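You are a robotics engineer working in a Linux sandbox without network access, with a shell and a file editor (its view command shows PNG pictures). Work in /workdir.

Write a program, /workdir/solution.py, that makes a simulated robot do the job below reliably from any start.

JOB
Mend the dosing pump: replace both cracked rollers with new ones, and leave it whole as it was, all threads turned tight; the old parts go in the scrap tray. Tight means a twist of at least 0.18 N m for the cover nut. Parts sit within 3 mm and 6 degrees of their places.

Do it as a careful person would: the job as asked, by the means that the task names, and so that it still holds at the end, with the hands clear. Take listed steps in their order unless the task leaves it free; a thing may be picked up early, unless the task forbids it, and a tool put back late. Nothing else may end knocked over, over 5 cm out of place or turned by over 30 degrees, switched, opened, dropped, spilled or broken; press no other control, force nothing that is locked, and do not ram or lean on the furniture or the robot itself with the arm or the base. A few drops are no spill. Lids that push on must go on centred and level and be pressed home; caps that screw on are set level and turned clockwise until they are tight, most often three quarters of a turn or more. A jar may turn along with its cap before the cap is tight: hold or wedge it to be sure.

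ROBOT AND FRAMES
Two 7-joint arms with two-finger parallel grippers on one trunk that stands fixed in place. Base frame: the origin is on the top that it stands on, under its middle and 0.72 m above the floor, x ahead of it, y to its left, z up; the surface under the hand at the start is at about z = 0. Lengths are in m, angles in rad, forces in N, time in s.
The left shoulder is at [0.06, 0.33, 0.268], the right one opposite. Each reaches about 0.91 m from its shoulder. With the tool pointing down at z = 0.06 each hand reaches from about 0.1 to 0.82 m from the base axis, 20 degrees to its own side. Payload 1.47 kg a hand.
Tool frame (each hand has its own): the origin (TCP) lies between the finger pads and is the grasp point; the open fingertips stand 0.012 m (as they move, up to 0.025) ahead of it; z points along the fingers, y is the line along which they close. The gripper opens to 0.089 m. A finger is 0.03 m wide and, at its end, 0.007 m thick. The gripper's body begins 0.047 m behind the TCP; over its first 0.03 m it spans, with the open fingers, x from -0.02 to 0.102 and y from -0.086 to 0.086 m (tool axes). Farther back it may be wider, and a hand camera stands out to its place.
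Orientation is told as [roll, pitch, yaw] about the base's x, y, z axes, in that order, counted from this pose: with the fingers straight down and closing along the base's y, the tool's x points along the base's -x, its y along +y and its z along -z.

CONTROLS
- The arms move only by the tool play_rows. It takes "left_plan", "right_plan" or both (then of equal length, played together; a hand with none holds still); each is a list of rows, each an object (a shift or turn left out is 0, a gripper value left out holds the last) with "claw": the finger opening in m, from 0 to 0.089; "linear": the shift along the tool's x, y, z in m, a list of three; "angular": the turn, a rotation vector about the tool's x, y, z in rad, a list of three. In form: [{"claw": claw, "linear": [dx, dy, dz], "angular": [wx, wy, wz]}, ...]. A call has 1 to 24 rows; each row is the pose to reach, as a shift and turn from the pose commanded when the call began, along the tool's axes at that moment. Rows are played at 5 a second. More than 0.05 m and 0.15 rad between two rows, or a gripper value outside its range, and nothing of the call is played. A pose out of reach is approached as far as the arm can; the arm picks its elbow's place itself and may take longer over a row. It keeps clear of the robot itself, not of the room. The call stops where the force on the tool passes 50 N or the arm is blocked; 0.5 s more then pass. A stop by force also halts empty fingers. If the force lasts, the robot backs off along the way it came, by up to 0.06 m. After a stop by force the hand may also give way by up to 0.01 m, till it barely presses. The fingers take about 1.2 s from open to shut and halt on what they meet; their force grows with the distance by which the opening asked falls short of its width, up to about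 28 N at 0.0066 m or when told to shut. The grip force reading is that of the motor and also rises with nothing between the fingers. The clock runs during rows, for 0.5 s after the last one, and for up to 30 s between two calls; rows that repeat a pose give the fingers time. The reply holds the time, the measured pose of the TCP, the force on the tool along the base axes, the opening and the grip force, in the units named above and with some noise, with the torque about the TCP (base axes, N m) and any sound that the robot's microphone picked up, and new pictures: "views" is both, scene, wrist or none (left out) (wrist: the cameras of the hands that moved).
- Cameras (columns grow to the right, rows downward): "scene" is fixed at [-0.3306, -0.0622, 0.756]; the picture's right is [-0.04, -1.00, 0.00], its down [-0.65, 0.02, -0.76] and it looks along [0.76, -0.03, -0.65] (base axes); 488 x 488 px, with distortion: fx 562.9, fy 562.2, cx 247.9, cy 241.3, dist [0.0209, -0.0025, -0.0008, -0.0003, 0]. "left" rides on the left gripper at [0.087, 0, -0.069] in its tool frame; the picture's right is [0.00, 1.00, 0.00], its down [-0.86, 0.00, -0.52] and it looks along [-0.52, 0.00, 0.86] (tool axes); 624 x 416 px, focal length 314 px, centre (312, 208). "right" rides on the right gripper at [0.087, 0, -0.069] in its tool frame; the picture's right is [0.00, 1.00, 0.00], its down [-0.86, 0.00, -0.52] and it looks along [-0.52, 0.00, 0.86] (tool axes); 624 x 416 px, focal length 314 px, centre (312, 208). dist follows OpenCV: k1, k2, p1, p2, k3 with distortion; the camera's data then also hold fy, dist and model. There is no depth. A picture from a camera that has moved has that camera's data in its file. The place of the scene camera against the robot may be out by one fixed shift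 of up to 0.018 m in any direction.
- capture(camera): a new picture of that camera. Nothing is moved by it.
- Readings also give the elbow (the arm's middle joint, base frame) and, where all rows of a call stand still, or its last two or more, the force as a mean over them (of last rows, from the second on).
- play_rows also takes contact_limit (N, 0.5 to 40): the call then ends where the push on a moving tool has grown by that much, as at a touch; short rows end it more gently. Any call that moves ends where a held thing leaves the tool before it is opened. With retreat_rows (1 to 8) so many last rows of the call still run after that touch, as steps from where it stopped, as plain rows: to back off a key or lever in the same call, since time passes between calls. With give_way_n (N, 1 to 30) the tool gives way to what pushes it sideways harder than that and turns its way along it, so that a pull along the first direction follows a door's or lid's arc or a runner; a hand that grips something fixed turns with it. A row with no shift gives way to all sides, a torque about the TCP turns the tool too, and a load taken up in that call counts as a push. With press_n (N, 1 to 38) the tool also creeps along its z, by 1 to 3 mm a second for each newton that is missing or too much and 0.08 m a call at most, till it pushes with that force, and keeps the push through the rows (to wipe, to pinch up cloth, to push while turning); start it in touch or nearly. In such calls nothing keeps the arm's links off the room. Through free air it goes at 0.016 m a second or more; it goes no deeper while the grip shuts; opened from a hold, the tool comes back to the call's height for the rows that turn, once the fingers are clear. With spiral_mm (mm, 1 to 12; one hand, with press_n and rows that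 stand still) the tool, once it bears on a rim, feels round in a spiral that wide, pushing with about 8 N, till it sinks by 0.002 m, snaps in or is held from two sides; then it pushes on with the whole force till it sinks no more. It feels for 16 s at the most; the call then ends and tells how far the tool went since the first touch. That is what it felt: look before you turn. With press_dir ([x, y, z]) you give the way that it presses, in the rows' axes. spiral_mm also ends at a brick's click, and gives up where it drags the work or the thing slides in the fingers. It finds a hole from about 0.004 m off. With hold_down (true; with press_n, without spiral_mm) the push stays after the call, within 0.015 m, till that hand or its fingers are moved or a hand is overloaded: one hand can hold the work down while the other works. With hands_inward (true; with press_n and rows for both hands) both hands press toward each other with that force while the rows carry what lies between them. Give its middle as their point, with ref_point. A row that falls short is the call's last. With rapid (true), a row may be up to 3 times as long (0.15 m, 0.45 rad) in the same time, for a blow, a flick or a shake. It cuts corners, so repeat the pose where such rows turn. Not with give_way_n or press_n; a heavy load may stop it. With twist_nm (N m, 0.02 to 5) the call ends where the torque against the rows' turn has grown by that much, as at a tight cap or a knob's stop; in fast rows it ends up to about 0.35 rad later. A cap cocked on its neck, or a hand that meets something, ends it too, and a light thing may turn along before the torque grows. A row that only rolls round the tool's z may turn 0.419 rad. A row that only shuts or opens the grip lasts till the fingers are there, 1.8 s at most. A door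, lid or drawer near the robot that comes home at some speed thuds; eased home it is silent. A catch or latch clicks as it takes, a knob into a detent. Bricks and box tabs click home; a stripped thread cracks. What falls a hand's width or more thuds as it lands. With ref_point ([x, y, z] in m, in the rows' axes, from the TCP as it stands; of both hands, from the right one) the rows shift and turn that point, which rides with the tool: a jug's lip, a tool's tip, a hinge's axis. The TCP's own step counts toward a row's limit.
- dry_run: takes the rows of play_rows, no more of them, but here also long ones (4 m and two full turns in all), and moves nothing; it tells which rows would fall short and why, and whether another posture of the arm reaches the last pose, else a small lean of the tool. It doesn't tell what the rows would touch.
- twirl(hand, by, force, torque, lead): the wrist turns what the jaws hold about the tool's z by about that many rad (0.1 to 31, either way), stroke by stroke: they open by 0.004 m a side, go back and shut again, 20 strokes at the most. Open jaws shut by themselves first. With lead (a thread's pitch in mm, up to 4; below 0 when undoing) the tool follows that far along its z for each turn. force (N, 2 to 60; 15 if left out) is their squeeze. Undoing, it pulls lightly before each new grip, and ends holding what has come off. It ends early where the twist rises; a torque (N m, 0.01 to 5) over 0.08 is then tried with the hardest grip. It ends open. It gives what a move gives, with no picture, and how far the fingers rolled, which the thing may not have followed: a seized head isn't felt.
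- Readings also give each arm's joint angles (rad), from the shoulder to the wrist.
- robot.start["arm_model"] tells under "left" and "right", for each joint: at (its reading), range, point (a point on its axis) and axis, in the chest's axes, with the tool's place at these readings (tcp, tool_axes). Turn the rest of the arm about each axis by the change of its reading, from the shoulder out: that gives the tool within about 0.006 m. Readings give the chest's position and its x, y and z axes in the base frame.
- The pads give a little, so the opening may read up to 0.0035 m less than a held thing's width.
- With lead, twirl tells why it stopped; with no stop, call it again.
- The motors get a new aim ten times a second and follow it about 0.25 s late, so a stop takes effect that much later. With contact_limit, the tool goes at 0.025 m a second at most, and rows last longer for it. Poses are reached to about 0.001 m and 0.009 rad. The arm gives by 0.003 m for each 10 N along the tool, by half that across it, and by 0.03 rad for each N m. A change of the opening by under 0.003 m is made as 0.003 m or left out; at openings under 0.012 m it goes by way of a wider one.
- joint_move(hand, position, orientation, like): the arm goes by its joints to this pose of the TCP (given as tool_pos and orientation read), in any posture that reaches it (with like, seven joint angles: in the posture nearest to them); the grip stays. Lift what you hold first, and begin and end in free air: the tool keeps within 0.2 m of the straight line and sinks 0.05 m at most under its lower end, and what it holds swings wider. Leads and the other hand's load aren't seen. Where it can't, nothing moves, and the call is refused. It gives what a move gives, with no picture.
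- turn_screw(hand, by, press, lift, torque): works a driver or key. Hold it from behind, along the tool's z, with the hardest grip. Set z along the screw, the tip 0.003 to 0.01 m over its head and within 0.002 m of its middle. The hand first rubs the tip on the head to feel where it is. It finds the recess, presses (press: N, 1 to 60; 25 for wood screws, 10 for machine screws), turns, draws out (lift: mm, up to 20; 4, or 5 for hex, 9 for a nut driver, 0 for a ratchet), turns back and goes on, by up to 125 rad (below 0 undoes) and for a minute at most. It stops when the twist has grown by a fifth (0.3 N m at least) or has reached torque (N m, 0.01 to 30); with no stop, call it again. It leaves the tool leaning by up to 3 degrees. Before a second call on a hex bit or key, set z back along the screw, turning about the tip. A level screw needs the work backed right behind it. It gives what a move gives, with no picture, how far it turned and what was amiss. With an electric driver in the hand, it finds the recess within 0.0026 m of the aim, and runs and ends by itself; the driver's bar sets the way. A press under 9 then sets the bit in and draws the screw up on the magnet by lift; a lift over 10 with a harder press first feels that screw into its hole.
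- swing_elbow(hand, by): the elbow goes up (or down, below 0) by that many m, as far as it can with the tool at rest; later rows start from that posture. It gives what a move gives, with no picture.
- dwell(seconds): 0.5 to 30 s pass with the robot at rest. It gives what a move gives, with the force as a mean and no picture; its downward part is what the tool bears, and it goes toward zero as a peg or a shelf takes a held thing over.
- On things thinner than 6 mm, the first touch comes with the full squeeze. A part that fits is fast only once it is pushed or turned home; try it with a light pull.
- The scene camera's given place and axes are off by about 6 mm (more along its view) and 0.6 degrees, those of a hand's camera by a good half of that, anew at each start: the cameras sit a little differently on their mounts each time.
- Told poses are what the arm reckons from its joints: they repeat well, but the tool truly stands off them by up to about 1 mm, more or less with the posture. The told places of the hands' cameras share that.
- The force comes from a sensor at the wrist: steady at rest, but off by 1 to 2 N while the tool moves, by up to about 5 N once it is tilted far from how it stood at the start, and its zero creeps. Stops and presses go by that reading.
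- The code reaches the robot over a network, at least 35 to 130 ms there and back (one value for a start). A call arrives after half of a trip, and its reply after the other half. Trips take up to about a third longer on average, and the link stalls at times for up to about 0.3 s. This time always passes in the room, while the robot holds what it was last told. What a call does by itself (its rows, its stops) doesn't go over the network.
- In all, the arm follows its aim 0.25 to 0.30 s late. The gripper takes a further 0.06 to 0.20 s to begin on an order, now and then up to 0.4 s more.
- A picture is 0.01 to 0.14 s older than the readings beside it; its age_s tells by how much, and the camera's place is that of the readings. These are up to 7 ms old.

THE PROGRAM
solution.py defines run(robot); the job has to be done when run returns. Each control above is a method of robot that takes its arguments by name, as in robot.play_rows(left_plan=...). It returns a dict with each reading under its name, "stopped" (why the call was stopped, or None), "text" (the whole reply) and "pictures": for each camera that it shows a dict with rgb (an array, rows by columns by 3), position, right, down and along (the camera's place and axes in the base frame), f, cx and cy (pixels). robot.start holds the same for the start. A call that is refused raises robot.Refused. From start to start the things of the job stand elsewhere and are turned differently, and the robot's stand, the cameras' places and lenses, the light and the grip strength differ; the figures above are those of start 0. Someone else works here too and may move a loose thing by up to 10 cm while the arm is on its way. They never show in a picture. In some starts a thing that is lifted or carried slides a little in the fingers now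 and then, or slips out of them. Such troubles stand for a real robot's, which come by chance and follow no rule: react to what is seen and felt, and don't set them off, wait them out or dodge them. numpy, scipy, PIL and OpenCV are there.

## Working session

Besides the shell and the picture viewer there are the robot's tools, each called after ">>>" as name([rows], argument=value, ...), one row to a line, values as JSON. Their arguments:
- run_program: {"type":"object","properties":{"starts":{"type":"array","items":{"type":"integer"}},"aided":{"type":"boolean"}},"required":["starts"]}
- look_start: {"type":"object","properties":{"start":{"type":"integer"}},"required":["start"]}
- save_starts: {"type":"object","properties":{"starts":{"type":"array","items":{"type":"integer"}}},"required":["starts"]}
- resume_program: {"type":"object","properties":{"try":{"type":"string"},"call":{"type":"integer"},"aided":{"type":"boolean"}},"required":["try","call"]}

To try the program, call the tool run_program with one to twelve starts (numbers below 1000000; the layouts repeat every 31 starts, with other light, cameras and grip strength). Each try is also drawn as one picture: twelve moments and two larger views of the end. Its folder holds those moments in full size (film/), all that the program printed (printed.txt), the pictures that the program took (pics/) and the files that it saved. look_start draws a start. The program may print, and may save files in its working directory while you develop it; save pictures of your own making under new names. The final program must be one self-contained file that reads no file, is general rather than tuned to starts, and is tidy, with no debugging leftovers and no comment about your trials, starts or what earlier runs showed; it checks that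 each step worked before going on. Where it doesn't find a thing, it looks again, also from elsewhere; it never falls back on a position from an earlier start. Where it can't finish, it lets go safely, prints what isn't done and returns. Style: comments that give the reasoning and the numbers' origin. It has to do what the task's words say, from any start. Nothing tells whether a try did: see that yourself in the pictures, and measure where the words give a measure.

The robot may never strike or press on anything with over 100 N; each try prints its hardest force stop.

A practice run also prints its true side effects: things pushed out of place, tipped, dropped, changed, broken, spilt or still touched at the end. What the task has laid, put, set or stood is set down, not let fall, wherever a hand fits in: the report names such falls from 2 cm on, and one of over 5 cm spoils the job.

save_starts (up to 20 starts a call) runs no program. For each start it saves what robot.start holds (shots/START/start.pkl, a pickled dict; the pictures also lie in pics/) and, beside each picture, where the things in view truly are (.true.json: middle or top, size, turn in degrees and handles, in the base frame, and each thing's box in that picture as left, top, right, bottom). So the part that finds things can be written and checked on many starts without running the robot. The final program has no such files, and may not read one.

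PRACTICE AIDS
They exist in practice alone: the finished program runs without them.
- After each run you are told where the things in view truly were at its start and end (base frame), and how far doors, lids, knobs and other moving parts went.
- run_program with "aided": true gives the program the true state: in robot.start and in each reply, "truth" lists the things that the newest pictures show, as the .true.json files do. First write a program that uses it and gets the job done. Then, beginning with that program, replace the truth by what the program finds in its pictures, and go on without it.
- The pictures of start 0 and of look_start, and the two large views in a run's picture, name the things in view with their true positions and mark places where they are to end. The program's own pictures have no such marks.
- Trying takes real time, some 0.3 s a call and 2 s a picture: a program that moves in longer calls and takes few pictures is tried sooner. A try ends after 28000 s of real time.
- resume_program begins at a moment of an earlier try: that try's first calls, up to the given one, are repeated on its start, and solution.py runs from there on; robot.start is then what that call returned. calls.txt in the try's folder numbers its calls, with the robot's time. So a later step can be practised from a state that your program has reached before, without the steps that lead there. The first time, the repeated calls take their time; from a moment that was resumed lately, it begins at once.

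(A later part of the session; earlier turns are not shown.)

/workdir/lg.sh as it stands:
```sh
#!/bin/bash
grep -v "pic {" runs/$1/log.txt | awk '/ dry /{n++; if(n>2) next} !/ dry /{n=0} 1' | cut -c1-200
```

```bash
cd /workdir; ./lg.sh 045_start256 | grep -v "swing_elbow\|ranked\| dry " | grep -A22 "TESTDROP cover" | cut -c1-200; echo; ./lg.sh 045_start228 | grep -v "swing_elbow\|ranked\| dry " | grep -A200 "TESTDROP rotor bar" | grep "examine\|tight\|lower\|FAIL\|search ->\|play_rows" | cut -c1-190 | head -40
```

```text
[425 710s]   TESTDROP cover z 232.4
[426 715s]    play_rows {} test drop [] p [296.5, 161.6, 230.9] F [0.4, -0.1, -0.2] w 0.0
[426 715s]  FAIL put_in the cover slipped out of the fingers
Trying again: the cover slipped out of the fingers
[426 715s] search cover
[430 725s]   approach -> ([386.0, 162.0, 300.0], 0, 0.45, 0.0, 'room', [40.0, 40.0, 40.0], 'q', [2.0, -0.4, -1.4, 1.8, -0.1, 1.7, -2.4])
[431 725s]   suspects -> []
[438 736s]   approach -> ([296.0, 162.0, 300.0], 0, 0.45, 0.0, 'room', [40.0, 40.0, 40.0], 'q', [1.7, -0.7, -1.0, 2.1, -0.2, 1.7, -2.2])
[439 736s]   suspects -> []
[442 741s]   approach -> ([263.0, -0.0, 360.0], 0, 0.45, 0.0, 'room', [40.0, 40.0, 40.0], 'q', [0.8, -0.1, 0.0, 1.7, 0.3, 1.8, -2.3])
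[443 741s]   suspects -> []
[445 744s]   approach -> ([257.0, -217.0, 360.0], 0, 0.45, 0.0, 'room', [40.0, 40.0, 40.0], 'q', [1.0, 0.7, 0.2, 0.7, 0.3, 1.9, -1.9])
[446 744s]   suspects -> []
[448 748s]   approach -> ([296.0, 179.0, 360.0], 0, 0.45, 0.0, 'room', [40.0, 40.0, 40.0], 'q', [0.6, -0.3, -0.2, 2.0, 0.1, 1.9, -2.7])
[449 748s]   suspects -> []
[451 751s]   approach -> ([230.0, 0.0, 360.0], 0, 0.45, 0.0, 'room', [40.0, 40.0, 40.0], 'q', [0.8, -0.1, 0.1, 1.8, 0.4, 1.8, -2.3])
[452 751s]   suspects -> []
[454 754s]   approach -> ([413.0, -1.0, 360.0], 0, 0.45, 0.0, 'room', [40.0, 40.0, 40.0], 'q', [0.6, 0.4, -0.0, 1.2, 0.3, 2.0, -2.5])
[455 754s]   suspects -> []
[457 757s]   approach -> ([375.0, -132.0, 360.0], 0, 0.45, 0.0, 'room', [40.0, 40.0, 40.0], 'q', [0.8, 0.8, 0.1, 0.6, 0.3, 2.1, -2.2])
[458 757s]   suspects -> []
[460 760s]   approach -> ([230.0, -230.0, 360.0], 0, 0.45, 0.0, 'room', [40.0, 40.0, 40.0], 'q', [1.0, 0.7, 0.2, 0.8, 0.3, 1.9, -1.9])
[461 760s]   suspects -> []

[212 404s]    play_rows {} test drop [] p [271.6, -248.1, 152.4] F [-1.1, 0.9, -0.2] w 0.0
[212 404s]  FAIL put_in the rotor bar slipped out of the fingers
[226 425s]   examine -> (3, [193.0, -144.0, 15.0], 'tilt', 78, 'merit', (1.31), 'err [0.8, 3.2, -7.8] tilt 90 dyaw -57')
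[226 425s]   search -> ('astray', [192.8, -143.8, 15.2])
[226 425s]  FAIL gather no grip on the rotor bar has room
[226 425s]  FAIL make_room nothing loose is in the way of the rotor bar
[226 425s]   tight_grips -> ((0.06), (0.068), 0, '')
[226 425s]   tight_grips -> ((0.01), (0.018000000000000002), 0, '')
[226 425s]  FAIL prise_out no grip on the rotor bar has room
[232 468s]  FAIL gather no grip on the rotor bar has room
[232 468s]  FAIL make_room nothing loose is in the way of the rotor bar
[232 468s]   tight_grips -> ((0.06), (0.068), 0, '')
[232 468s]   tight_grips -> ((0.01), (0.018000000000000002), 0, '')
[232 468s]  FAIL prise_out no grip on the rotor bar has room
[240 517s]  FAIL fetch the fingers cannot get at the rotor bar
[240 517s]  FAIL gather no grip on the rotor bar has room
[240 517s]  FAIL make_room nothing loose is in the way of the rotor bar
[240 517s]   tight_grips -> ((0.06), (0.065), 15, [-0.8, -0.9, -0.9, -1.0, -1.1])
[245 559s]    play_rows {'contact_limit': 8} stopped in row 10 (left hand): the force on the tool changed by as much as  [] p [202.0, -131.8, 52.1] F [-0.1, 0.2, 1.6] w 0.0652
[246 560s]    play_rows {'contact_limit': 10} stopped in row 3 (left hand): the force on the tool changed by as much as w [] p [202.0, -131.0, 51.3] F [0.5, 1.3, 3.0] w 0.0652
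[246 560s]   lower -> (12.2, 'F', [0.5, 1.3, 3.0])
[247 561s]  FAIL prise_out something is in the way of the fingers at the rotor bar
[260 580s]   examine -> (3, [193.0, -144.0, 15.0], 'tilt', 77, 'merit', (1.3), 'err [0.7, 3.4, -8.4] tilt 90 dyaw -57')
[269 594s]   examine -> (3, [279.0, -244.0, 57.0], 'tilt', 4, 'merit', (0.64), 'err [86.7, -96.9, 33.6] tilt 90 dyaw -57')
[278 608s]   examine -> (3, [256.0, -241.0, 59.0], 'tilt', 66, 'merit', (0.62), 'err [63.6, -94.4, 35.9] tilt 90 dyaw -57')
[301 646s]   examine -> (3, [191.0, -146.0, 16.0], 'tilt', 82, 'merit', (1.11), 'err [-0.7, 0.9, -7.0] tilt 90 dyaw -57')
[314 670s]   search -> ('astray', [192.7, -143.6, 14.6])
[314 670s]  FAIL gather no grip on the rotor bar has room
[314 670s]  FAIL make_room nothing loose is in the way of the rotor bar
[314 670s]   tight_grips -> ((0.06), (0.065), 15, [-0.9, -0.9, -1.0, -1.1, -1.1])
[318 709s]    play_rows {'contact_limit': 8} stopped in row 10 (left hand): the force on the tool changed by as much as  [] p [203.4, -130.9, 51.6] F [0.0, 0.8, 2.1] w 0.0652
[319 710s]    play_rows {'contact_limit': 10} stopped in row 3 (left hand): the force on the tool changed by as much as w [] p [201.9, -131.3, 51.1] F [0.5, 0.8, 2.2] w 0.0652
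[319 710s]   lower -> (12.3, 'F', [0.5, 0.8, 2.2])
[320 712s]  FAIL prise_out something is in the way of the fingers at the rotor bar
[333 730s]   examine -> (3, [192.0, -145.0, 16.0], 'tilt', 89, 'merit', (1.26), 'err [-0.2, 2.0, -7.4] tilt 90 dyaw -58')
[345 750s]   examine -> (3, [279.0, -248.0, 58.0], 'tilt', 33, 'merit', (0.65), 'err [87.1, -101.3, 34.7] tilt 90 dyaw -58')
[358 770s]   examine -> (3, [259.0, -248.0, 58.0], 'tilt', 8, 'merit', (0.62), 'err [67.1, -101.1, 34.7] tilt 90 dyaw -58')
[380 808s]  FAIL search the rotor bar is not to be seen
```

```bash
cd /workdir && ls dev && wc -l dev/*.py && cat dev/head.py dev/motion.py
```

```text
astray.py
bench.py
cand.txt
data.py
debug.py
drop.py
drop2.py
e1.py
e10.py
e11.py
e12.py
e12.tmp
e13.py
e14.py
e2.py
e3.py
e4.py
e5.py
e6.py
e7.py
e8.py
e9.py
flow.py
guard.py
head.py
lib0.py
lim.py
motion.py
parts.py
vision.py
   120 dev/astray.py
   208 dev/bench.py
    38 dev/data.py
   138 dev/debug.py
     2 dev/drop.py
     2 dev/drop2.py
    16 dev/e1.py
    23 dev/e10.py
    22 dev/e11.py
    12 dev/e12.py
    16 dev/e13.py
    11 dev/e14.py
    27 dev/e2.py
    46 dev/e3.py
    31 dev/e4.py
    19 dev/e5.py
    21 dev/e6.py
    13 dev/e7.py
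    23 dev/e8.py
    27 dev/e9.py
  1124 dev/flow.py
    25 dev/guard.py
    15 dev/head.py
    58 dev/lib0.py
     1 dev/lim.py
   261 dev/motion.py
   122 dev/parts.py
   210 dev/vision.py
  2631 total
"""Mends the dosing pump: strips it, scraps the two cracked rollers, fits new ones and builds it up again.

One hand does the work and the other keeps out of its way. Places come from the working hand's camera,
whose mount is measured on the pump itself; sizes are those of the pump's parts and of the gripper.
Lengths are in m and in the base frame unless said otherwise.
"""
import re
from contextlib import suppress
from itertools import islice, product
from typing import NamedTuple

import cv2
import numpy as np
from scipy.optimize import least_squares
from scipy.spatial.transform import Rotation as Rot


# ---------------------------------------------------------------- the arms

WRIST_END = 2.8  # the last joint goes to 3.05 rad either way


class Failure(Exception):
    """A step that did not work and that its caller may try again or give up."""


class NoWay(Failure):
    """The arm cannot get to any of the poses asked."""


def wrap(a):
    return (a + np.pi) % (2 * np.pi) - np.pi


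def unit(angle):
    return np.array([np.cos(angle), np.sin(angle)])


def at(xy, z):
    return np.array([xy[0], xy[1], z], float)


UPRIGHT = np.diag([-1.0, 1.0, -1.0])  # the tool's axes at zero roll, pitch and yaw


class Pose(NamedTuple):
    """A place of the TCP with an orientation as the robot tells it."""

    place: np.ndarray
    yaw: float
    pitch: float = 0.0
    roll: float = 0.0

    @classmethod
    def of(cls, place, axes):
        m = axes @ UPRIGHT
        return cls(place, np.arctan2(m[1, 0], m[0, 0]), np.arcsin(np.clip(-m[2, 0], -1, 1)), np.arctan2(m[2, 1], m[2, 2]))

    @property
    def axes(self):
        """The tool's axes, as columns."""
        return Rot.from_euler("xyz", [self.roll, self.pitch, self.yaw]).as_matrix() @ UPRIGHT

    def moved_to(self, place):
        return self._replace(place=place)

    def at_height(self, z):
        return self.moved_to(at(self.place, z))

    def backed(self, distance):
        return self.moved_to(self.place - distance * self.axes[:, 2])


class Arm:
    """One arm, moved by absolute poses."""

    def __init__(self, robot, side):
        self.robot, self.side = robot, side
        self.sign = 1 if side == "left" else -1
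        self.shoulder = np.array(robot.start["arm_model"][side]["point"][0][:2], float)
        self.reply = robot.start
        self.gains, self.mount = None, np.zeros(6)  # of its camera: white balance and the error of its told pose
        self.heard = ""
        self.unreached = []  # poses that it has fallen short of, whatever a dry run had said
        self.forget_aim()

    def read(self, name):
        return np.array(self.reply[self.side + "_" + name], float)

    @property
    def pose(self):
        return Pose(self.read("tool_pos"), *self.read("orientation")[::-1])

    @property
    def aimed(self):
        """The commanded pose, from which rows count."""
        return Pose.of(self.aim, self.aim_axes)

    @property
    def width(self):
        return float(self.read("grip_width"))

    @property
    def joints(self):
        return self.read("joint angles")

    @property
    def wrist(self):
        """The last joint's angle, mirrored for the right arm; it grows with the yaw."""
        return self.sign * float(self.joints[6])

    def forget_aim(self):
        """No reply tells the commanded pose; after a stop it is the measured one."""
        self.aim, self.aim_axes, self.samples = self.pose.place, self.pose.axes, 1

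    def bearing(self, p):
        return np.arctan2(p[1] - self.shoulder[1], p[0] - self.shoulder[0])

    def wrist_for(self, pose):
        """The last joint's angle (mirrored for the right arm) in this pose, with the elbow up."""
        return wrap(pose.yaw - self.bearing(pose.place) - np.pi)

    def with_wrist(self, place, wrist):
        """The upright pose at a place that has the last joint at this angle."""
        return Pose(place, wrap(self.bearing(place) + np.pi + wrist))

    def within_reach(self, pose):
        """The pose, drawn toward the shoulder if the arm would have to be stretched for it.

        By the arm's model, upper arm and forearm span 0.65 m from a height of 0.268 m,
        and the wrist lies 0.25 m behind the TCP and 0.076 m to the shoulder's side of it.
        """
        wrist = pose.backed(0.25).place
        most = 0.076 + np.sqrt(max(0.635 ** 2 - (wrist[2] - 0.268) ** 2, 0))
        excess = max(np.linalg.norm(wrist[:2] - self.shoulder) - most, 0)
        return pose.moved_to(pose.place - at(unit(self.bearing(pose.place)) * excess, 0))

    def mend_posture(self, drift=0.7):
        """Over many moves the elbow drifts sideways and down; up, it is clear of the room and the wrist keeps its range."""
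        try:
            if abs(self.joints[2]) > 2:  # it has been parked flipped
                self.repose(self.aim)
            elif self.joints[3] < 0.45:  # the elbow is stretched at 0.4 rad, and beyond that it bends the wrong way
                self.repose(self.aim - at(0.08 * unit(self.bearing(self.aim)), 0))
            elif abs(self.joints[2]) > drift:
                self.reply = self.robot.swing_elbow(hand=self.side, by=0.15)
                self.forget_aim()
        except self.robot.Refused:
            pass  # the posture stays, and each move is tried dry before it is made

    def repose(self, place, flipped=False):
        """Goes to a place by the joints, elbow up and wrist in mid-range.

        With the first and third joints half round (flipped), the hand is the same but the shoulder bulges the other way.
        """
        bearing = float(self.bearing(place))
        like = [min(bearing + np.pi, 3.0), 0.3, -3.0] if flipped else [bearing, 0.0, 0.0]
        self.reply = self.robot.joint_move(hand=self.side, position=place.tolist(), like=like + [1.7, 0.0, 1.7, 0.0],
                                           orientation=[0.0, 0.0, wrap(bearing + np.pi)])
        self.forget_aim()

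    def rows_to(self, poses):
        """Rows for these poses; turns of more than half a round stay continuous."""
        rows, before = [], np.zeros(3)
        for pose in poses:
            turn = Rot.from_matrix(self.aim_axes.T @ pose.axes).as_rotvec()
            size = np.linalg.norm(turn)
            if size > 1e-6:
                turn = min((turn * (1 + k * 2 * np.pi / size) for k in (0, -1, 1)),
                           key=lambda t: np.linalg.norm(t - before))
            before = turn
            rows.append({"linear": (self.aim_axes.T @ (pose.place - self.aim)).tolist(), "angular": turn.tolist()})
        return rows

    def path(self, stops, step, turn_step):
        """Poses along straight lines through the stops. The hand turns the way round that the last joint allows."""
        here, angles = self.aim, np.array(self.aimed[1:])
        wrist = self.wrist + wrap(self.wrist_for(self.aimed) - self.wrist)
        poses = []
        for stop in stops:
            change = self.wrist_for(stop) - wrist
            if abs(wrap(change)) < 0.3:  # near the joint's end a small turn must not become a whole round
                change = wrap(change)
            yaw = angles[0] + change + wrap(self.bearing(stop.place) - self.bearing(here))
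            shift, turn = stop.place - here, np.array([yaw, stop.pitch, stop.roll]) - angles
            angle = np.hypot(abs(turn[0]) + abs(turn[2]), turn[1])  # at a large pitch, yaw and roll add up
            count = int(max(1, np.ceil(np.linalg.norm(shift) / step), np.ceil(angle / turn_step)))
            poses += [Pose(here + shift * k / count, *(angles + turn * k / count)) for k in range(1, count + 1)]
            here, angles, wrist = stop.place, angles + turn, wrist + change
        return poses

    def short_rows(self, rows):
        """The numbers (from 1) of the rows that the arm could not follow; nothing moves."""
        try:
            text = self.robot.dry_run(**{self.side + "_plan": rows})["text"]
        except self.robot.Refused:
            return [1]
        listed = re.search(r"fall short: rows? ([^(]*)", text)
        return [int(n) for n in re.findall(r"\d+", listed.group(1))] if listed else []

    def trial(self, stops):
        """Whether the arm could follow these stops from where it is, and whether it would get to the last."""
        for step in (0.05, 0.1, 0.2, 0.5):  # as finely as the 24 rows of a call allow
            poses = self.path(stops, step, 5 * step)
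            if len(poses) <= 24:
                break
        short = self.short_rows(self.rows_to(poses))
        return not short, len(poses) not in short

    def setbacks(self, pose):
        """How often the arm has fallen short over or under this pose; with the same turn of the hand it counts twice."""
        return sum(1 + (abs(wrap(pose.yaw - other.yaw)) < 0.3) for other in self.unreached
                   if np.linalg.norm((pose.place - other.place)[:2]) < 0.012)

    def send(self, rows, **options):
        self.reply = self.robot.play_rows(**{self.side + "_plan": rows}, **options)
        self.heard += " ".join(re.findall(r"heard:.*", self.reply["text"]))
        return self.reply["stopped"]

    def play(self, poses, **options):
        """One call. Returns why it stopped, or None."""
        self.send(self.rows_to(poses), **options)
        short = "out of reach" in self.reply["text"]
        if self.reply["stopped"] or short or "press_n" in options:
            self.forget_aim()
        else:
            # Each pose is missed by a new 0.4 mm or so: the mean miss is the error of our own aim.
            self.aim, self.aim_axes = poses[-1].place, poses[-1].axes
            self.samples = min(self.samples + 1, 5)
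            self.aim = self.aim + (self.pose.place - self.aim) / self.samples
            miss = Rot.from_matrix(self.pose.axes @ self.aim_axes.T).as_rotvec()
            self.aim_axes = Rot.from_rotvec(miss / self.samples).as_matrix() @ self.aim_axes
        if short:
            self.unreached.append(poses[-1])
            raise NoWay("the %s arm cannot get to %s" % (self.side, np.round(poses[-1].place, 3)))
        return self.reply["stopped"]

    def follow(self, stops, step=0.035, **options):
        poses = self.path(stops, step, 0.14)
        for k in range(0, len(poses), 24):
            stopped = self.play(poses[k:k + 24], **options)
            if stopped:
                return stopped
        return None

    def grip(self, width):
        """Sets the opening with the hand at rest."""
        self.send([{"claw": float(np.clip(width, 0, 0.089))}])
        return self.width

    def press(self, force, rows, **options):
        """Pushes along the fingers with that force for so many rows."""
        self.send([{}] * rows, press_n=force, **options)
        self.forget_aim()

    @staticmethod
    def roll_rows(angle, lead, step):
        angles = np.linspace(0, angle, max(1, int(np.ceil(abs(angle) / step))) + 1)[1:].tolist()
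        return [{"angular": [0, 0, a], "linear": [0, 0, lead * a / (2 * np.pi)]} for a in angles]

    def roll(self, angle, lead=0.0, **options):
        """Turns clockwise about the fingers' axis and follows a thread of that lead. Returns the angle made."""
        rows, wrist = self.roll_rows(angle, lead, 0.41), self.wrist
        if self.send(rows, **options) or "out of reach" in self.reply["text"]:
            self.forget_aim()
            return wrist - self.wrist
        self.aim = self.aim + self.aim_axes @ rows[-1]["linear"]
        self.aim_axes = self.aim_axes @ Rot.from_rotvec(rows[-1]["angular"]).as_matrix()
        return angle

    def free_roll(self, way):
        """How far the hand could roll from here, clockwise for way 1, before the wrist ends or the robot is in the way."""
        angle = way * max(WRIST_END + way * self.wrist, 0.01)
        rows = self.roll_rows(angle, 0.0, 0.25)
        short = self.short_rows(rows)
        return angle * max(min(short) - 2, 0) / len(rows) if short else angle
```

```bash
cd /workdir && sed -n 1,560p dev/flow.py
```

```text
# ---------------------------------------------------------------- the hand among the things

HOVER = 0.045  # from this far short of a grip the camera sees the part clear of the fingers
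LEAD = 0.001  # the pitch of the studs' thread
THREAD = 0.006  # how far a nut screws down from where it first sits on its stud
HUB = np.array([0.27, 0.0, 0.3])  # in front of the trunk either hand has room to turn


def heading(axes):
    return np.arctan2(axes[1, 0], axes[0, 0])


class Part:
    """A thing of the job. `seat` is its place in the pump.

    `where` is "pump", "bench" (standing on it), "astray" (known to lie anyhow else), "lost", "hand" or "tray".
    """

    def __init__(self, name, kind, top, yaw, where, seat=None, rise=0.0):
        self.name, self.kind, self.top, self.yaw, self.where = name, kind, np.array(top, float), yaw, where
        self.seat, self.seat_yaw = seat, yaw
        self.rise = rise  # how far it must rise from its seat to be 8 mm clear of its pin, shaft or stud
        # Of the last grip: the opening, its top's place and its axes in the tool frame, the hand's lean (pitch, roll)
        # that has it most nearly upright, its heading less the hand's at that lean, whether the grip suits the pump,
        # and whether the part lay overturned before.
        self.width, self.offset, self.held_axes = kind.width, np.zeros(3), UPRIGHT
        self.lean, self.turn, self.true_grip, self.overturned = (0.0, 0.0), 0.0, False, False
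        self.floor = None  # the height that it stands on, known while it is where the hand put it
        self.spot = None  # the room kept for it on the bench
        self.lie, self.in_vain = None, []  # how a search last found it, and where the fingers then did not
        self.defeats = 0  # how often a hand has found no room for a grip on it since it was last held
        self.missed = False  # whether a look from over the grip has failed to show it since it was last moved

    def stand(self, top, yaw):
        if not self.kind.round:  # its ends look alike; it has turned the lesser way
            self.yaw += wrap(2 * (yaw - self.yaw)) / 2
        self.top, self.where = top, "bench"

    @property
    def place(self):
        return self.lie.middle if self.where == "astray" else self.top

    def lose(self):
        """Neither camera nor fingers have found it where it was thought to be."""
        if self.where == "astray":
            self.in_vain.append(self.lie.middle)
        self.where, self.missed = "lost", True

    def note_grip(self, pose, width):
        kind, axes = self.kind, turned(self.yaw)
        if self.where == "astray":  # of two like ends the top is the one that the hand can better turn upward
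            lies = (self.lie, self.lie.upside_down())[:len(kind.ways_up)]
            lie = min(lies, key=lambda lie: best_lean(pose.axes.T @ lie.axes[:, 2])[1])
            self.top, axes = lie.points(np.zeros(3), kind), lie.axes
        self.width, self.offset, self.held_axes = width, pose.axes.T @ (self.top - pose.place), pose.axes.T @ axes
        self.offset[1] = self.held_axes[1, 2] * kind.height / 2  # the jaws centre it
        self.lean = (0.0, 0.0) if kind is OLD_ROLLER else best_lean(self.held_axes[:, 2])[0]  # scrap need not stand
        self.turn = heading(Pose(None, 0.0, *self.lean).axes @ self.held_axes)
        self.true_grip = self.where != "astray" and np.hypot(*self.lean) < 0.1
        self.where, self.in_vain, self.defeats, self.overturned = "hand", [], 0, axes[2, 2] < np.cos(0.5)

    def held_points(self):
        return self.offset + self.kind.skin @ self.held_axes.T

    def solids(self):
        kind = self.kind
        if self.where in ("hand", "lost"):
            return []
        if self.where == "astray":
            points = self.lie.points(kind.skin, kind)
            centre, size, angle = cv2.minAreaRect((points[:, :2] * 1000).astype(np.float32))
            return [Solid(at(np.array(centre) / 1000, points[:, 2].max()), np.radians(angle), np.array(size) / 2000)]
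        if kind is TRAY:  # four walls, 3 mm thick
            axes, (a, b) = turned(self.yaw), kind.half
            return [Solid(self.top + axes @ [x, y, 0], self.yaw, half) for s in (-1, 1)
                    for x, y, half in ((s * (a - 0.002), 0, (0.002, b)), (0, s * (b - 0.002), (a, 0.002)))]
        solids = [Solid(self.top, self.yaw, kind.half, kind.radius if kind.round else 0)]
        return solids + ([Solid(self.top - [0, 0, kind.height], self.yaw, kind.base)] if kind.base else [])


# The leans (pitch, roll) at which neither camera nor palm touches the bench before the fingers do.
LEANS = [(pitch / 20, roll / 20) for pitch in range(-13, 21) for roll in range(-10, 11)]
UP_AT_LEAN = np.array([Pose(None, 0.0, *lean).axes[2] for lean in LEANS])


def best_lean(up):
    """The lean that has this direction of the tool frame most nearly upward, and the angle that is left."""
    best = np.argmax(UP_AT_LEAN @ up)
    return LEANS[best], np.arccos(min(UP_AT_LEAN[best] @ up, 1))


def grip_pose(kind, top, yaw, pitch=0.0, shift=0.0):
    """The pose that grips a standing part `shift` off the fingers' middle; None if under 5 mm of it is held.

    The fingertips go to their usual depth, or less deep if a leaning finger's corner would touch the bench.
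    """
    depth = min(TIP - kind.hold, kind.tall - 0.015 * abs(np.sin(pitch)) - 0.0015)
    if depth - shift * np.tan(pitch) < 0.005:
        return None
    return Pose(top + at(shift * unit(yaw), -depth), yaw, pitch).backed(TIP)


def any_grips(kind, lie):
    """Grips on a part that lies anyhow, as (width, [(pose, cost), ...]). The cheapest let a lean of the hand stand it up."""
    floor = lie.floor(kind)
    turns = [(spin, 0) for spin in range(0, 360, 15 if kind.round else 90)]
    # The cover's plate lets the fingers come from straight above only, and 13 mm down its handle.
    turns, tips = (turns, [0]) if kind.base else (turns + [(0, 90), (0, -90)], range(0, 360, 10))
    depths, grips = (0.008, 0.005, 0.002, -0.002)[bool(kind.base):], {}
    for (spin, sideways), tip in product(turns, tips):
        tool = Rot.from_euler("yxz", [tip, sideways, spin], degrees=True).as_matrix() @ UPRIGHT  # in the part's frame
        lean = Pose.of(None, lie.axes @ tool)
        width = round(np.ptp(kind.shape @ tool[:, 1]), 3)
        if not (-0.65 <= lean.pitch <= 1.0 and abs(lean.roll) <= 0.5 and width < 0.065):
            continue
        release, left = min((best_lean(way * tool[2]) for way in kind.ways_up), key=lambda found: found[1])
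        up, hand = Pose(None, 0.0, *release).axes[2], hand_points(width + 0.018)
        body = (kind.skin + [0, 0, kind.height / 2]) @ tool
        for shift, depth in product((0, -0.007, 0.007), depths):
            middle = np.array([shift, 0, TIP - depth])  # the part's, in the tool frame
            pose, bite = lean.moved_to(lie.middle - lean.axes @ middle), depth + abs(tool[2, 2]) * kind.height / 2
            if bite > 0.004 and (pose.place[2] + hand @ lean.axes[2]).min() > floor + 0.0012:
                # Let go up to 0.25 rad off the upright, or a few mm high, it still comes to stand.
                fall = max(((middle + body) @ up).min() - (hand @ up).min(), 0)
                cost = 0.06 * max(left - 0.25, 0) + 0.5 * fall + 0.3 * (abs(shift) + abs(width - kind.width))
                grips.setdefault(width, []).append((pose, cost - 2 * min(bite, 0.01)))
    return sorted(grips.items(), key=lambda item: min(cost for _, cost in item[1]))


class Hand:
    """The working hand with its camera, and what it knows of the things round it."""

    def __init__(self, robot):
        self.robot, self.arm, self.other = robot, Arm(robot, "left"), Arm(robot, "right")
        self.pump = self.map = self.held = self.came_from = None
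        self.parts, self.felt = [], []  # the latter: solids for what the hand has met unforeseen
        self.feet = [Foot(self.arm.shoulder), Foot(self.other.shoulder)]
        self.trunk = self.feet + [Solid((0, 0, 0.6), 0, (0.05, 0.05), 0.05)]  # the latter is the mast between them

    def look(self):
        arm, pose = self.arm, self.arm.pose
        picture = self.robot.capture(camera=arm.side)["pictures"][arm.side]
        if arm.gains is None:
            arm.gains = white_balance(picture)
        return View(picture, arm.gains, arm.mount, [pose.place + body @ pose.axes.T for body in finger_bodies(arm.width)])

    def solids(self, skip=None):
        pump = self.pump
        pieces = Pump.PIECES if pump else []
        fixed = [Solid(pump.point(side, v, top), pump.yaw, half) for u, v, *half, top in pieces for side in {u, -u}]
        fixed += [foot.flange for foot in self.feet]
        return fixed + self.felt + [solid for part in self.parts if part is not skip for solid in part.solids()]

    def outside(self, opening):
        """Points on the hand and on its load, in the tool frame."""
        return np.vstack([hand_points(opening)] + ([self.held.held_points()] if self.held else []))

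    def room(self, poses, outside, skip=None):
        """For each pose: how far, up to 4 cm, these points of the tool stay from known things, unknown things and the trunk."""
        points = np.array([pose.place + outside @ pose.axes.T for pose in poses])
        lowest = points[..., 2].min(0)
        return [np.min([thing.distance(points[:, lowest < thing.height + 0.04]).min(1, initial=0.04) for thing in things]
                       + [np.full(len(poses), 0.04)], axis=0)
                for things in (self.solids(skip), [self.map] if self.map else [], self.trunk)]

    def ease(self, poses):
        """For each pose: whether the arm may get there (a dry run has the last word), and how easily."""
        arm = self.arm
        wrists = np.abs([arm.wrist_for(pose) for pose in poses])
        stretch = np.array([np.linalg.norm(arm.within_reach(pose).place - pose.place) for pose in poses])
        # The robot keeps the flange 0.12 m from the other shoulder's axis; nearer than 0.2 m to its own, it lays the elbow down.
        flanges = np.array([pose.backed(0.12).place[:2] for pose in poses])
        own, foreign = (np.linalg.norm(flanges - shoulder, axis=1) for shoulder in (arm.shoulder, self.other.shoulder))
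        # Wrist and camera stand out 0.11 m from the fingers' line.
        wall = self.pump.from_wall(np.array([[pose.place, pose.backed(0.25).place] for pose in poses])).min(1)
        leans = np.array([np.hypot(pose.pitch, pose.roll) for pose in poses])
        return ((wall > 0.11) & (stretch < 0.012) & (own > 0.16) & (foreign > 0.1),
                0.4 * np.minimum(own, 0.23) + 1.5 * np.minimum(own, 0.205) + 0.4 * np.minimum(foreign, 0.14)
                - stretch - 0.02 * leans
                - 0.0005 * wrists - 0.03 * np.maximum(wrists - 2.4, 0))

    def map_slack(self, part):
        """The map errs on the safe side by 2 cm, and by more where a part is seen to lie in what it takes for a thing."""
        return 0.02 - (min(self.map.distance(at(part.place, 0)), 0) if part and part is not self.held else 0)

    def ranked(self, choices, opening, part=None, least=0.0015):
        """Of (pose, cost) pairs at a part the poses that touch nothing: first the roomy, upright and easy to reach."""
        choices = [(pose, cost) for pose, cost in choices if pose]
        if not choices:
            return []
        poses, costs = zip(*choices)
        (known, unknown, trunk), (possible, score) = self.room(poses, self.outside(opening), part), self.ease(poses)
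        score += (np.minimum(known, 0.015) + 0.5 * np.minimum(unknown, 0.035) + 0.3 * np.minimum(trunk, 0.02)
                  + np.minimum(trunk, 0.003))
        possible &= (known > least) & (unknown > -self.map_slack(part)) & (trunk > -0.008)
        return [poses[k] for k in np.argsort(np.array(costs) - score) if possible[k]]

    def margins(self, part, poses, width, opening):
        """For grips on a part that lies anyhow: the least of the room round the hand, the play and the pads' overlap."""
        kind, lie, hand = part.kind, part.lie, hand_points(opening)
        spine = lie.middle + np.linspace(-1, 1, 13)[:, None] * (lie.axes @ kind.spine)
        local = np.array([(spine - pose.place) @ pose.axes for pose in poses])
        overlap = np.minimum(TIP - local[..., 2], 0.015 - np.abs(local[..., 0])).max(1)
        play = (opening - width) / 2 - np.abs(local[..., 1].mean(1))
        over_floor = np.array([pose.place[2] + (hand @ pose.axes[2]).min() for pose in poses]) - lie.floor(kind)
        known, unknown, trunk = self.room(poses, hand, part)
        least = np.min([overlap, play, known, unknown + self.map_slack(part), over_floor + 0.001, trunk], axis=0)
        return np.where(self.ease(poses)[0], least, -1)

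    def tight_grips(self, part, poses, width, opening, least):
        """Grips with at least that margin, the roomiest first, made from these by small changes that gain room."""
        lie, dice = part.lie, np.random.default_rng(0)

        def changed(pose, size):
            spin, tip, *shift = size * dice.normal(0, [0.2 * part.kind.round, 0.2, 0.005, 0.003, 0.005])
            turn = (Rot.from_rotvec(spin * lie.axes[:, 2]) * Rot.from_rotvec(tip * pose.axes[:, 1])).as_matrix()
            return Pose.of(lie.middle + turn @ (pose.place - lie.middle + pose.axes @ shift), turn @ pose.axes)

        poses = [changed(poses[k], 0.5) for k in dice.integers(len(poses), size=800)]
        margins = self.margins(part, poses, width, opening)
        for size, kept in zip(np.geomspace(0.8, 0.1, 18), np.geomspace(100, 15, 18).astype(int)):
            broods = [[poses[k]] + [changed(poses[k], size) for _ in range(300 // kept)] for k in np.argsort(-margins)[:kept]]
            margins = self.margins(part, sum(broods, []), width, opening).reshape(kept, -1)
            poses, margins = [brood[k] for brood, k in zip(broods, margins.argmax(1))], margins.max(1)
        return [poses[k] for k in np.argsort(-margins) if margins[k] > least]

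    def level_leg(self, start, end, least, outside):
        """The stops of a level way between two poses, at the lowest height from `least` up that leaves 2 cm of room."""
        arm = self.arm
        for height in least + np.arange(0, 0.4, 0.015):
            first, last = (arm.within_reach(pose.at_height(height)) for pose in (start, end))
            poses = arm.path([first, last], 0.015, 0.15)[len(arm.path([first], 0.015, 0.15)) - 1:]
            if np.min(self.room(poses, outside)[:2]) > 0.02:
                return [first, first, last, last]  # the arm lags and would cut a corner, so each is given twice
        return None

    def routes(self, goal):
        """Ways to a pose as lists of stops: up, across and down."""
        arm, here = self.arm, self.arm.aimed
        outside = self.outside(arm.width)[::3]
        wrists = (np.clip(arm.wrist, -WRIST_END, WRIST_END), arm.wrist_for(goal))
        # A way round leads farther from the trunk, where the hand has room to turn; out of a corner it leads back as it came.
< truncated lines 245-285 >
...  if not poses:
            raise NoWay("there is no room for the %s hand" % arm.side)
        if opening and abs(opening - arm.width) > 0.002:  # a dry run reckons with the opening as it is
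            arm.grip(opening)
        arm.mend_posture()
        if abs(arm.joints[2]) > 1.2:  # the elbow has had no room to rise, and would sweep along the bench
            with suppress(NoWay):
                self.go_to_hub()
        try:
            return self.find_way(poses, back)
        except NoWay:
            if abs(arm.joints[2]) < 0.4 and self.can_rise():
                raise
        self.go_to_hub()
        return self.find_way(poses, back)

    def can_rise(self):
        here = self.arm.aimed
        return self.arm.trial([self.arm.within_reach(here.at_height(max(here.place[2], HUB[2])))])[0]

    def go_to_hub(self):
        """Takes the hand into the open, where the elbow has room to rise. From under a shoulder it backs out as it came."""
        arm = self.arm
        if not self.can_rise():
            with suppress(NoWay):
                self.back_off(0.1, contact_limit=15)
        self.find_way([arm.with_wrist(HUB, wrist) for wrist in (0, 1.5, -1.5)], 0)
        arm.mend_posture(0)

    def withdraw(self):
        """Takes the hand up, clear of the work."""
        arm = self.arm
        self.approach([arm.within_reach(arm.aimed.at_height(max(arm.aim[2], HUB[2]))), arm.with_wrist(HUB, 0)], 0)

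    def go(self, stops, **options):
        stopped = self.arm.follow(stops, **options)
        self.check_load()
        return stopped

    def check_load(self):
        """The jaws are told to shut, so they close in when the part is gone."""
        part = self.held
        if part and self.arm.width < part.width - 0.005:
            self.held, part.where, part.missed = None, "lost", False
            part.top, part.yaw = at(self.arm.aim, part.kind.tall), self.arm.pose.yaw + part.turn
            raise Failure("the %s slipped out of the fingers" % part.name)

    def lower(self, pose, force, slack=0.004):
        """Goes to the pose until something is touched; returns how far short of it the hand is."""
        for limit in (force, force + 2):  # the reading swings by 2 N in motion, so an early stop is tried once more
            stopped = self.go([pose], step=0.005, contact_limit=limit)
            short = (pose.place - self.arm.pose.place) @ pose.axes[:, 2]
            if not stopped or short < slack:
                break
        return short

    def back_off(self, distance, **options):
        return self.go([self.arm.aimed.backed(distance)], **options)

    def lower_round(self, part, pose, force=4):
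        """Takes the open fingers down on both sides of a part."""
        if self.lower(pose, force) > 0.004:
            self.back_off(HOVER, step=0.015)
            if part.where != "pump":
                part.lose()
            raise Failure("something is in the way of the fingers at the " + part.name)

    def close_on(self, part, width=None):
        width = width or part.kind.width
        closed = self.arm.grip(0)
        if abs(closed - width) > 0.0035:  # the pads give by that much
            self.arm.grip(max(closed, width) + 0.012)
            self.back_off(HOVER, step=0.015)
            part.lose()
            raise Failure("the fingers closed to %.1f mm, which is not the %s" % (closed * 1000, part.name))
        part.note_grip(self.arm.pose, width)
        self.held = part

    def let_go(self, where):
        part, pose = self.held, self.arm.pose
        self.held, part.where, part.missed = None, where, False
        part.top, part.yaw = pose.place + pose.axes @ part.offset, pose.yaw + part.turn
        self.arm.grip(part.width + 0.013)
        self.back_off(HOVER, step=0.015)

    def park(self, arm):
        """Takes a hand far from the line of the mat, but neither it nor its elbow toward the wall."""
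        pump = self.pump
        lane = np.array([pump.point(u, 0, 0)[:2] for u in np.arange(-0.4, 0.11, 0.05)])

        def cost(place):
            elbow = place - 0.42 * unit(arm.bearing(place))  # at this height it stands that far back from the hand
            too_near = (0.13 - pump.from_wall(place), min(0.1, pump.from_wall(arm.shoulder)) - pump.from_wall(elbow))
            return 9 * np.maximum(too_near, 0).sum() - np.linalg.norm(lane - place, axis=1).min()

        places = sorted((arm.shoulder + reach * unit(angle)
                         for reach, angle in product((0.26, 0.32, 0.38), np.radians(range(-45, 46, 10)))), key=cost)
        # The right shoulder bulges toward the work unless it is flipped; that swing needs room behind.
        flip = arm.side == "right" and pump.local(arm.shoulder)[1] < 0.1
        for place in places[:4]:
            try:
                arm.mend_posture()
                arm.follow([arm.within_reach(Pose(at(arm.aim, 0.43), arm.aimed.yaw)),
                            arm.with_wrist(at(place, 0.43), np.clip(arm.wrist, -2.2, 2.2))], step=0.045)
                if flip:
                    arm.repose(at(place, 0.43), flipped=True)
                if not flip or abs(arm.joints[2]) > 2:
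                    return
            except (Failure, self.robot.Refused):
                continue
        print("The %s arm could not be put quite out of the way." % arm.side)

    def change_hands(self):
        with suppress(NoWay):
            self.go_to_hub()
        self.park(self.arm)
        self.arm, self.other, self.came_from = self.other, self.arm, None
        self.arm.mend_posture()


# ---------------------------------------------------------------- getting to know the bench

class Surveyor(Hand):
    """Finds the things of the job, and finds them again."""

    def __init__(self, robot):
        super().__init__(robot)
        self.tray = None
        self.views = []
        self.main_arm = self.arm

    def look_down_on(self, place, height=0.36):
        """A picture from nearly straight over a place, or from as near to that as trunk and reach let the hand come."""
        arm, pump = self.arm, self.pump
        if pump and pump.from_wall(place) < 0.2:  # the leaning wrist needs that much
            place = pump.point(pump.local(place)[0], Pump.WALL - 0.2, 0)
        away = np.array([max(place[0], 0.23), place[1]]) - arm.shoulder
        place = at(arm.shoulder + away * max(0.28 / np.linalg.norm(away), 1), height)
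        poses = [arm.within_reach(Pose(place, yaw, 0.45)) for yaw in (0, 0.5, -0.5, 1.0, np.pi)]
        self.approach([pose for pose in poses if abs(arm.wrist_for(pose)) < 3.0], 0, None if self.held else 0.04)
        return self.look()

    def look_closely(self, part, place):
        """Up to three close pictures of a place, from sides at least 0.5 rad apart and with nothing in front of it."""
        # The place comes to lie a little over the picture's middle, clear of the fingers.
        camera, sight = np.array([0.087, 0, -0.069]), np.array([-0.42, 0, 0.907])
        views, sides = [], []
        for _ in range(3):
            choices = []
            for yaw, pitch, extra in product(np.radians(range(0, 360, 20)), (0, 0.45, 0.9), (0, 0.07)):
                pose, distance = Pose(place, yaw, pitch), 0.17 + part.kind.radius + extra
                side = -pose.axes @ sight
                if all(side @ other < np.cos(0.5) for other in sides):
                    hidden = self.clearance(place + np.arange(0.02, 0.2, 0.01)[:, None] * side, part).min() < 0.005
                    pose = pose.moved_to(place - pose.axes @ camera + distance * side)
                    choices.append((pose, 0.1 * extra + 0.02 * hidden + 0.001 * abs(self.arm.wrist_for(pose) - self.arm.wrist)))
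            try:
                sides.append(-self.approach(self.ranked(choices, 0.04, least=0.012), 0, 0.04).axes @ sight)
            except NoWay:
                break
            views.append(self.look())
        return views

    def looks(self, places, height=0.36):
        """Pictures from over those of the places that the hand can get to, one by one."""
        for place in places:
            try:
                yield self.look_down_on(place, height)
            except NoWay:
                continue

    def find_pump(self, lookouts):
        self.go([Pose(at(self.arm.aim, max(self.arm.aim[2], 0.38)), self.arm.aimed.yaw)])
        self.views = []
        for view in self.looks(lookouts, 0.38):
            self.views.append(view)
            pump = spot_pump(view)
            facing = pump.facing(self.views) if pump else 0
            if abs(facing) > 0.3:
                self.pump = Pump(pump.place, pump.yaw + np.pi * (facing < 0))
                return
        raise Failure("the pump is not to be seen")

    def measure_pump(self):
        """Looks at the pump closely from opposite sides, which gives its place and the camera's true mount."""
        views, aside = [], at(unit(self.other.bearing(self.pump.place)), 0)
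        for turns in ((1, 0.5, 1.5), (-1, -0.5, -1.5), (0, 2), (2, 0)):
            poses = [Pose(self.pump.point(0, 0, 0.19) + shift * aside, self.pump.yaw + turn * np.pi / 2)
                     for shift in (0, 0.04) for turn in turns]
            try:
                self.approach([pose for pose in poses if abs(self.arm.wrist_for(pose)) < WRIST_END], 0, 0.045)
            except NoWay:
                continue
            views.append(self.look())
            if len(views) >= 2:
                pump, mount, share = fit_pump(views, self.pump, np.zeros(6), 1.0, (20, 10, 5, 3, 3))
                if share > 0.55:
                    self.pump, self.arm.mount = Pump(pump.place, pump.yaw + np.pi * (pump.facing(views) < 0)), mount
                    return
        raise Failure("the pump's place could not be measured")

    def list_parts(self):
        """The closed pump's parts, at the heights of this model."""
        pump = self.pump

        def part(name, kind, u, v, top, rise, turn=0.0):
            self.parts.append(Part(name, kind, pump.point(u, v, top), pump.yaw + turn, "pump", pump.point(u, v, top), rise))
            return self.parts[-1]

        self.nuts = [part("nut", NUT, side * Pump.STUD, 0, 0.127, 0.020) for side in (-1, 1)]
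        self.cover = part("cover", COVER, 0, 0, 0.125, 0.082, np.pi / 2)
        self.cap = part("rotor cap", CAP, 0, Pump.ROTOR, 0.101, 0.020)
        self.bar = part("rotor bar", BAR, 0, Pump.ROTOR, 0.087, 0.027)
        self.old_rollers = [part("cracked roller", OLD_ROLLER, side * Pump.PIN, Pump.ROTOR, 0.077, 0.041) for side in (-1, 1)]

    def loose(self, views, kind, skip=None):
        """Sightings on the bench, best first, that are neither a known thing, nor print, nor twice the same."""
        taken = [solid for solid in self.solids(skip) if solid.top[2] > 0.04] + self.trunk
        taken += [solid for part in self.parts if part is not skip and part.kind is kind for solid in part.solids()]
        found = []
        for seen in sorted((seen for view in views for seen in sightings(view, kind, skip and skip.floor)),
                           key=lambda seen: -seen.share):
            if (all(solid.beside(seen.top) > 0.002 for solid in taken)
                    and all(np.linalg.norm(seen.top - other.top) > max(0.015, kind.radius) for other in found)
                    and (self.map is None or self.map.look_up(self.map.in_clutter, seen.top) < 0.025)):
                found.append(seen)
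        return found

    def survey(self):
        """Finds the tray and the new rollers, and maps the free bench."""
        for view in self.views:
            view.set_mount(self.arm.mount)
        lookouts = [(0.02, -0.02), (-0.3, -0.02), (-0.12, -0.12), (0.05, 0.15), (-0.45, 0.05), (0.08, -0.17), (-0.15, 0.1),
                    (-0.35, -0.15)]
        pump_parts = self.parts
        for count, view in enumerate(self.looks([self.pump.point(u, v, 0) for u, v in lookouts])):
            self.views.append(view)
            if count == 0:
                continue
            self.map, self.parts = None, pump_parts
            trays = self.loose(self.views, TRAY)[:1]
            known = self.solids() + self.trunk + [Solid(seen.top, seen.yaw, TRAY.half) for seen in trays]
            self.map = BenchMap(self.views, known, self.pump)
            rollers = self.loose(self.views, NEW_ROLLER)[:2]
            if trays and len(rollers) == 2:
                self.tray = Part("scrap tray", TRAY, trays[0].top, trays[0].yaw, "bench")
                self.new_rollers = [Part("new roller", NEW_ROLLER, seen.top, self.pump.yaw, "bench", old.seat, old.rise)
                                    for seen, old in zip(rollers, self.old_rollers)]
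                self.parts = pump_parts + [self.tray] + self.new_rollers
                spots = self.free_spots(self.cover)
                if spots:  # the largest part has the first choice
                    self.cover.spot = Solid(at(spots[0][0], COVER.tall), spots[0][1], COVER.base)
                    return
        raise Failure("there is no room on the bench for the cover" if self.tray else
                      "the scrap tray and two new rollers were not all found")

    def free_spots(self, part):
        """(place, heading, cost) on the bare bench with room for a part and the fingers; roomy and near to the pump first."""
        kind, bench = part.kind, self.map
        kept = [other.spot for other in self.parts if other is not part and other.spot and other.where == "pump"]
        things = self.solids(part) + kept + [Solid(self.tray.top, self.tray.yaw, TRAY.half)]
        gaps = np.min([solid.beside(bench.cells) for solid in things] + [-bench.in_unknown], axis=0)
        trunk = np.min([solid.beside(bench.cells) for solid in self.trunk], axis=0)
        # An arm folds to 0.2 m and, lifting, stretches to 0.69 m; the bench ends 0.37 m before the pump.
        strain = np.max([np.abs(np.linalg.norm(bench.cells[..., :2] - arm.shoulder, axis=2) - 0.445)
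                         for arm in (self.arm, self.main_arm)], axis=0)
        handy = (strain < 0.215) & (trunk > 0.09) & (np.abs(self.pump.local(bench.cells)[..., 1]) < 0.26)
        cramped = np.maximum(0.13 - trunk, 0) + np.maximum(0.15 - bench.cells[..., 0], 0) + np.maximum(strain - 0.16, 0)
        way = np.linalg.norm(bench.cells[..., :2] - self.pump.place, axis=2) + 3 * cramped
        yaws, costs = np.radians([0] if kind.round else range(0, 180, 15)), []
        for yaw in yaws:
            foot = Solid(np.zeros(3), yaw, kind.base or kind.half, kind.radius if kind.round else 0)
            gap, room, even_room, from_trunk = (bench.least_under(image, foot)
                                                for image in (gaps, bench.room, bench.even_room, trunk))
            # On the mat's edge a small part would lean; the cover does so by 1.4 degrees only.
            cost = way + (0.2 if kind is COVER else 0.8) * (even_room < 0.012) + 10 * np.maximum(0.045 - gap, 0)
```

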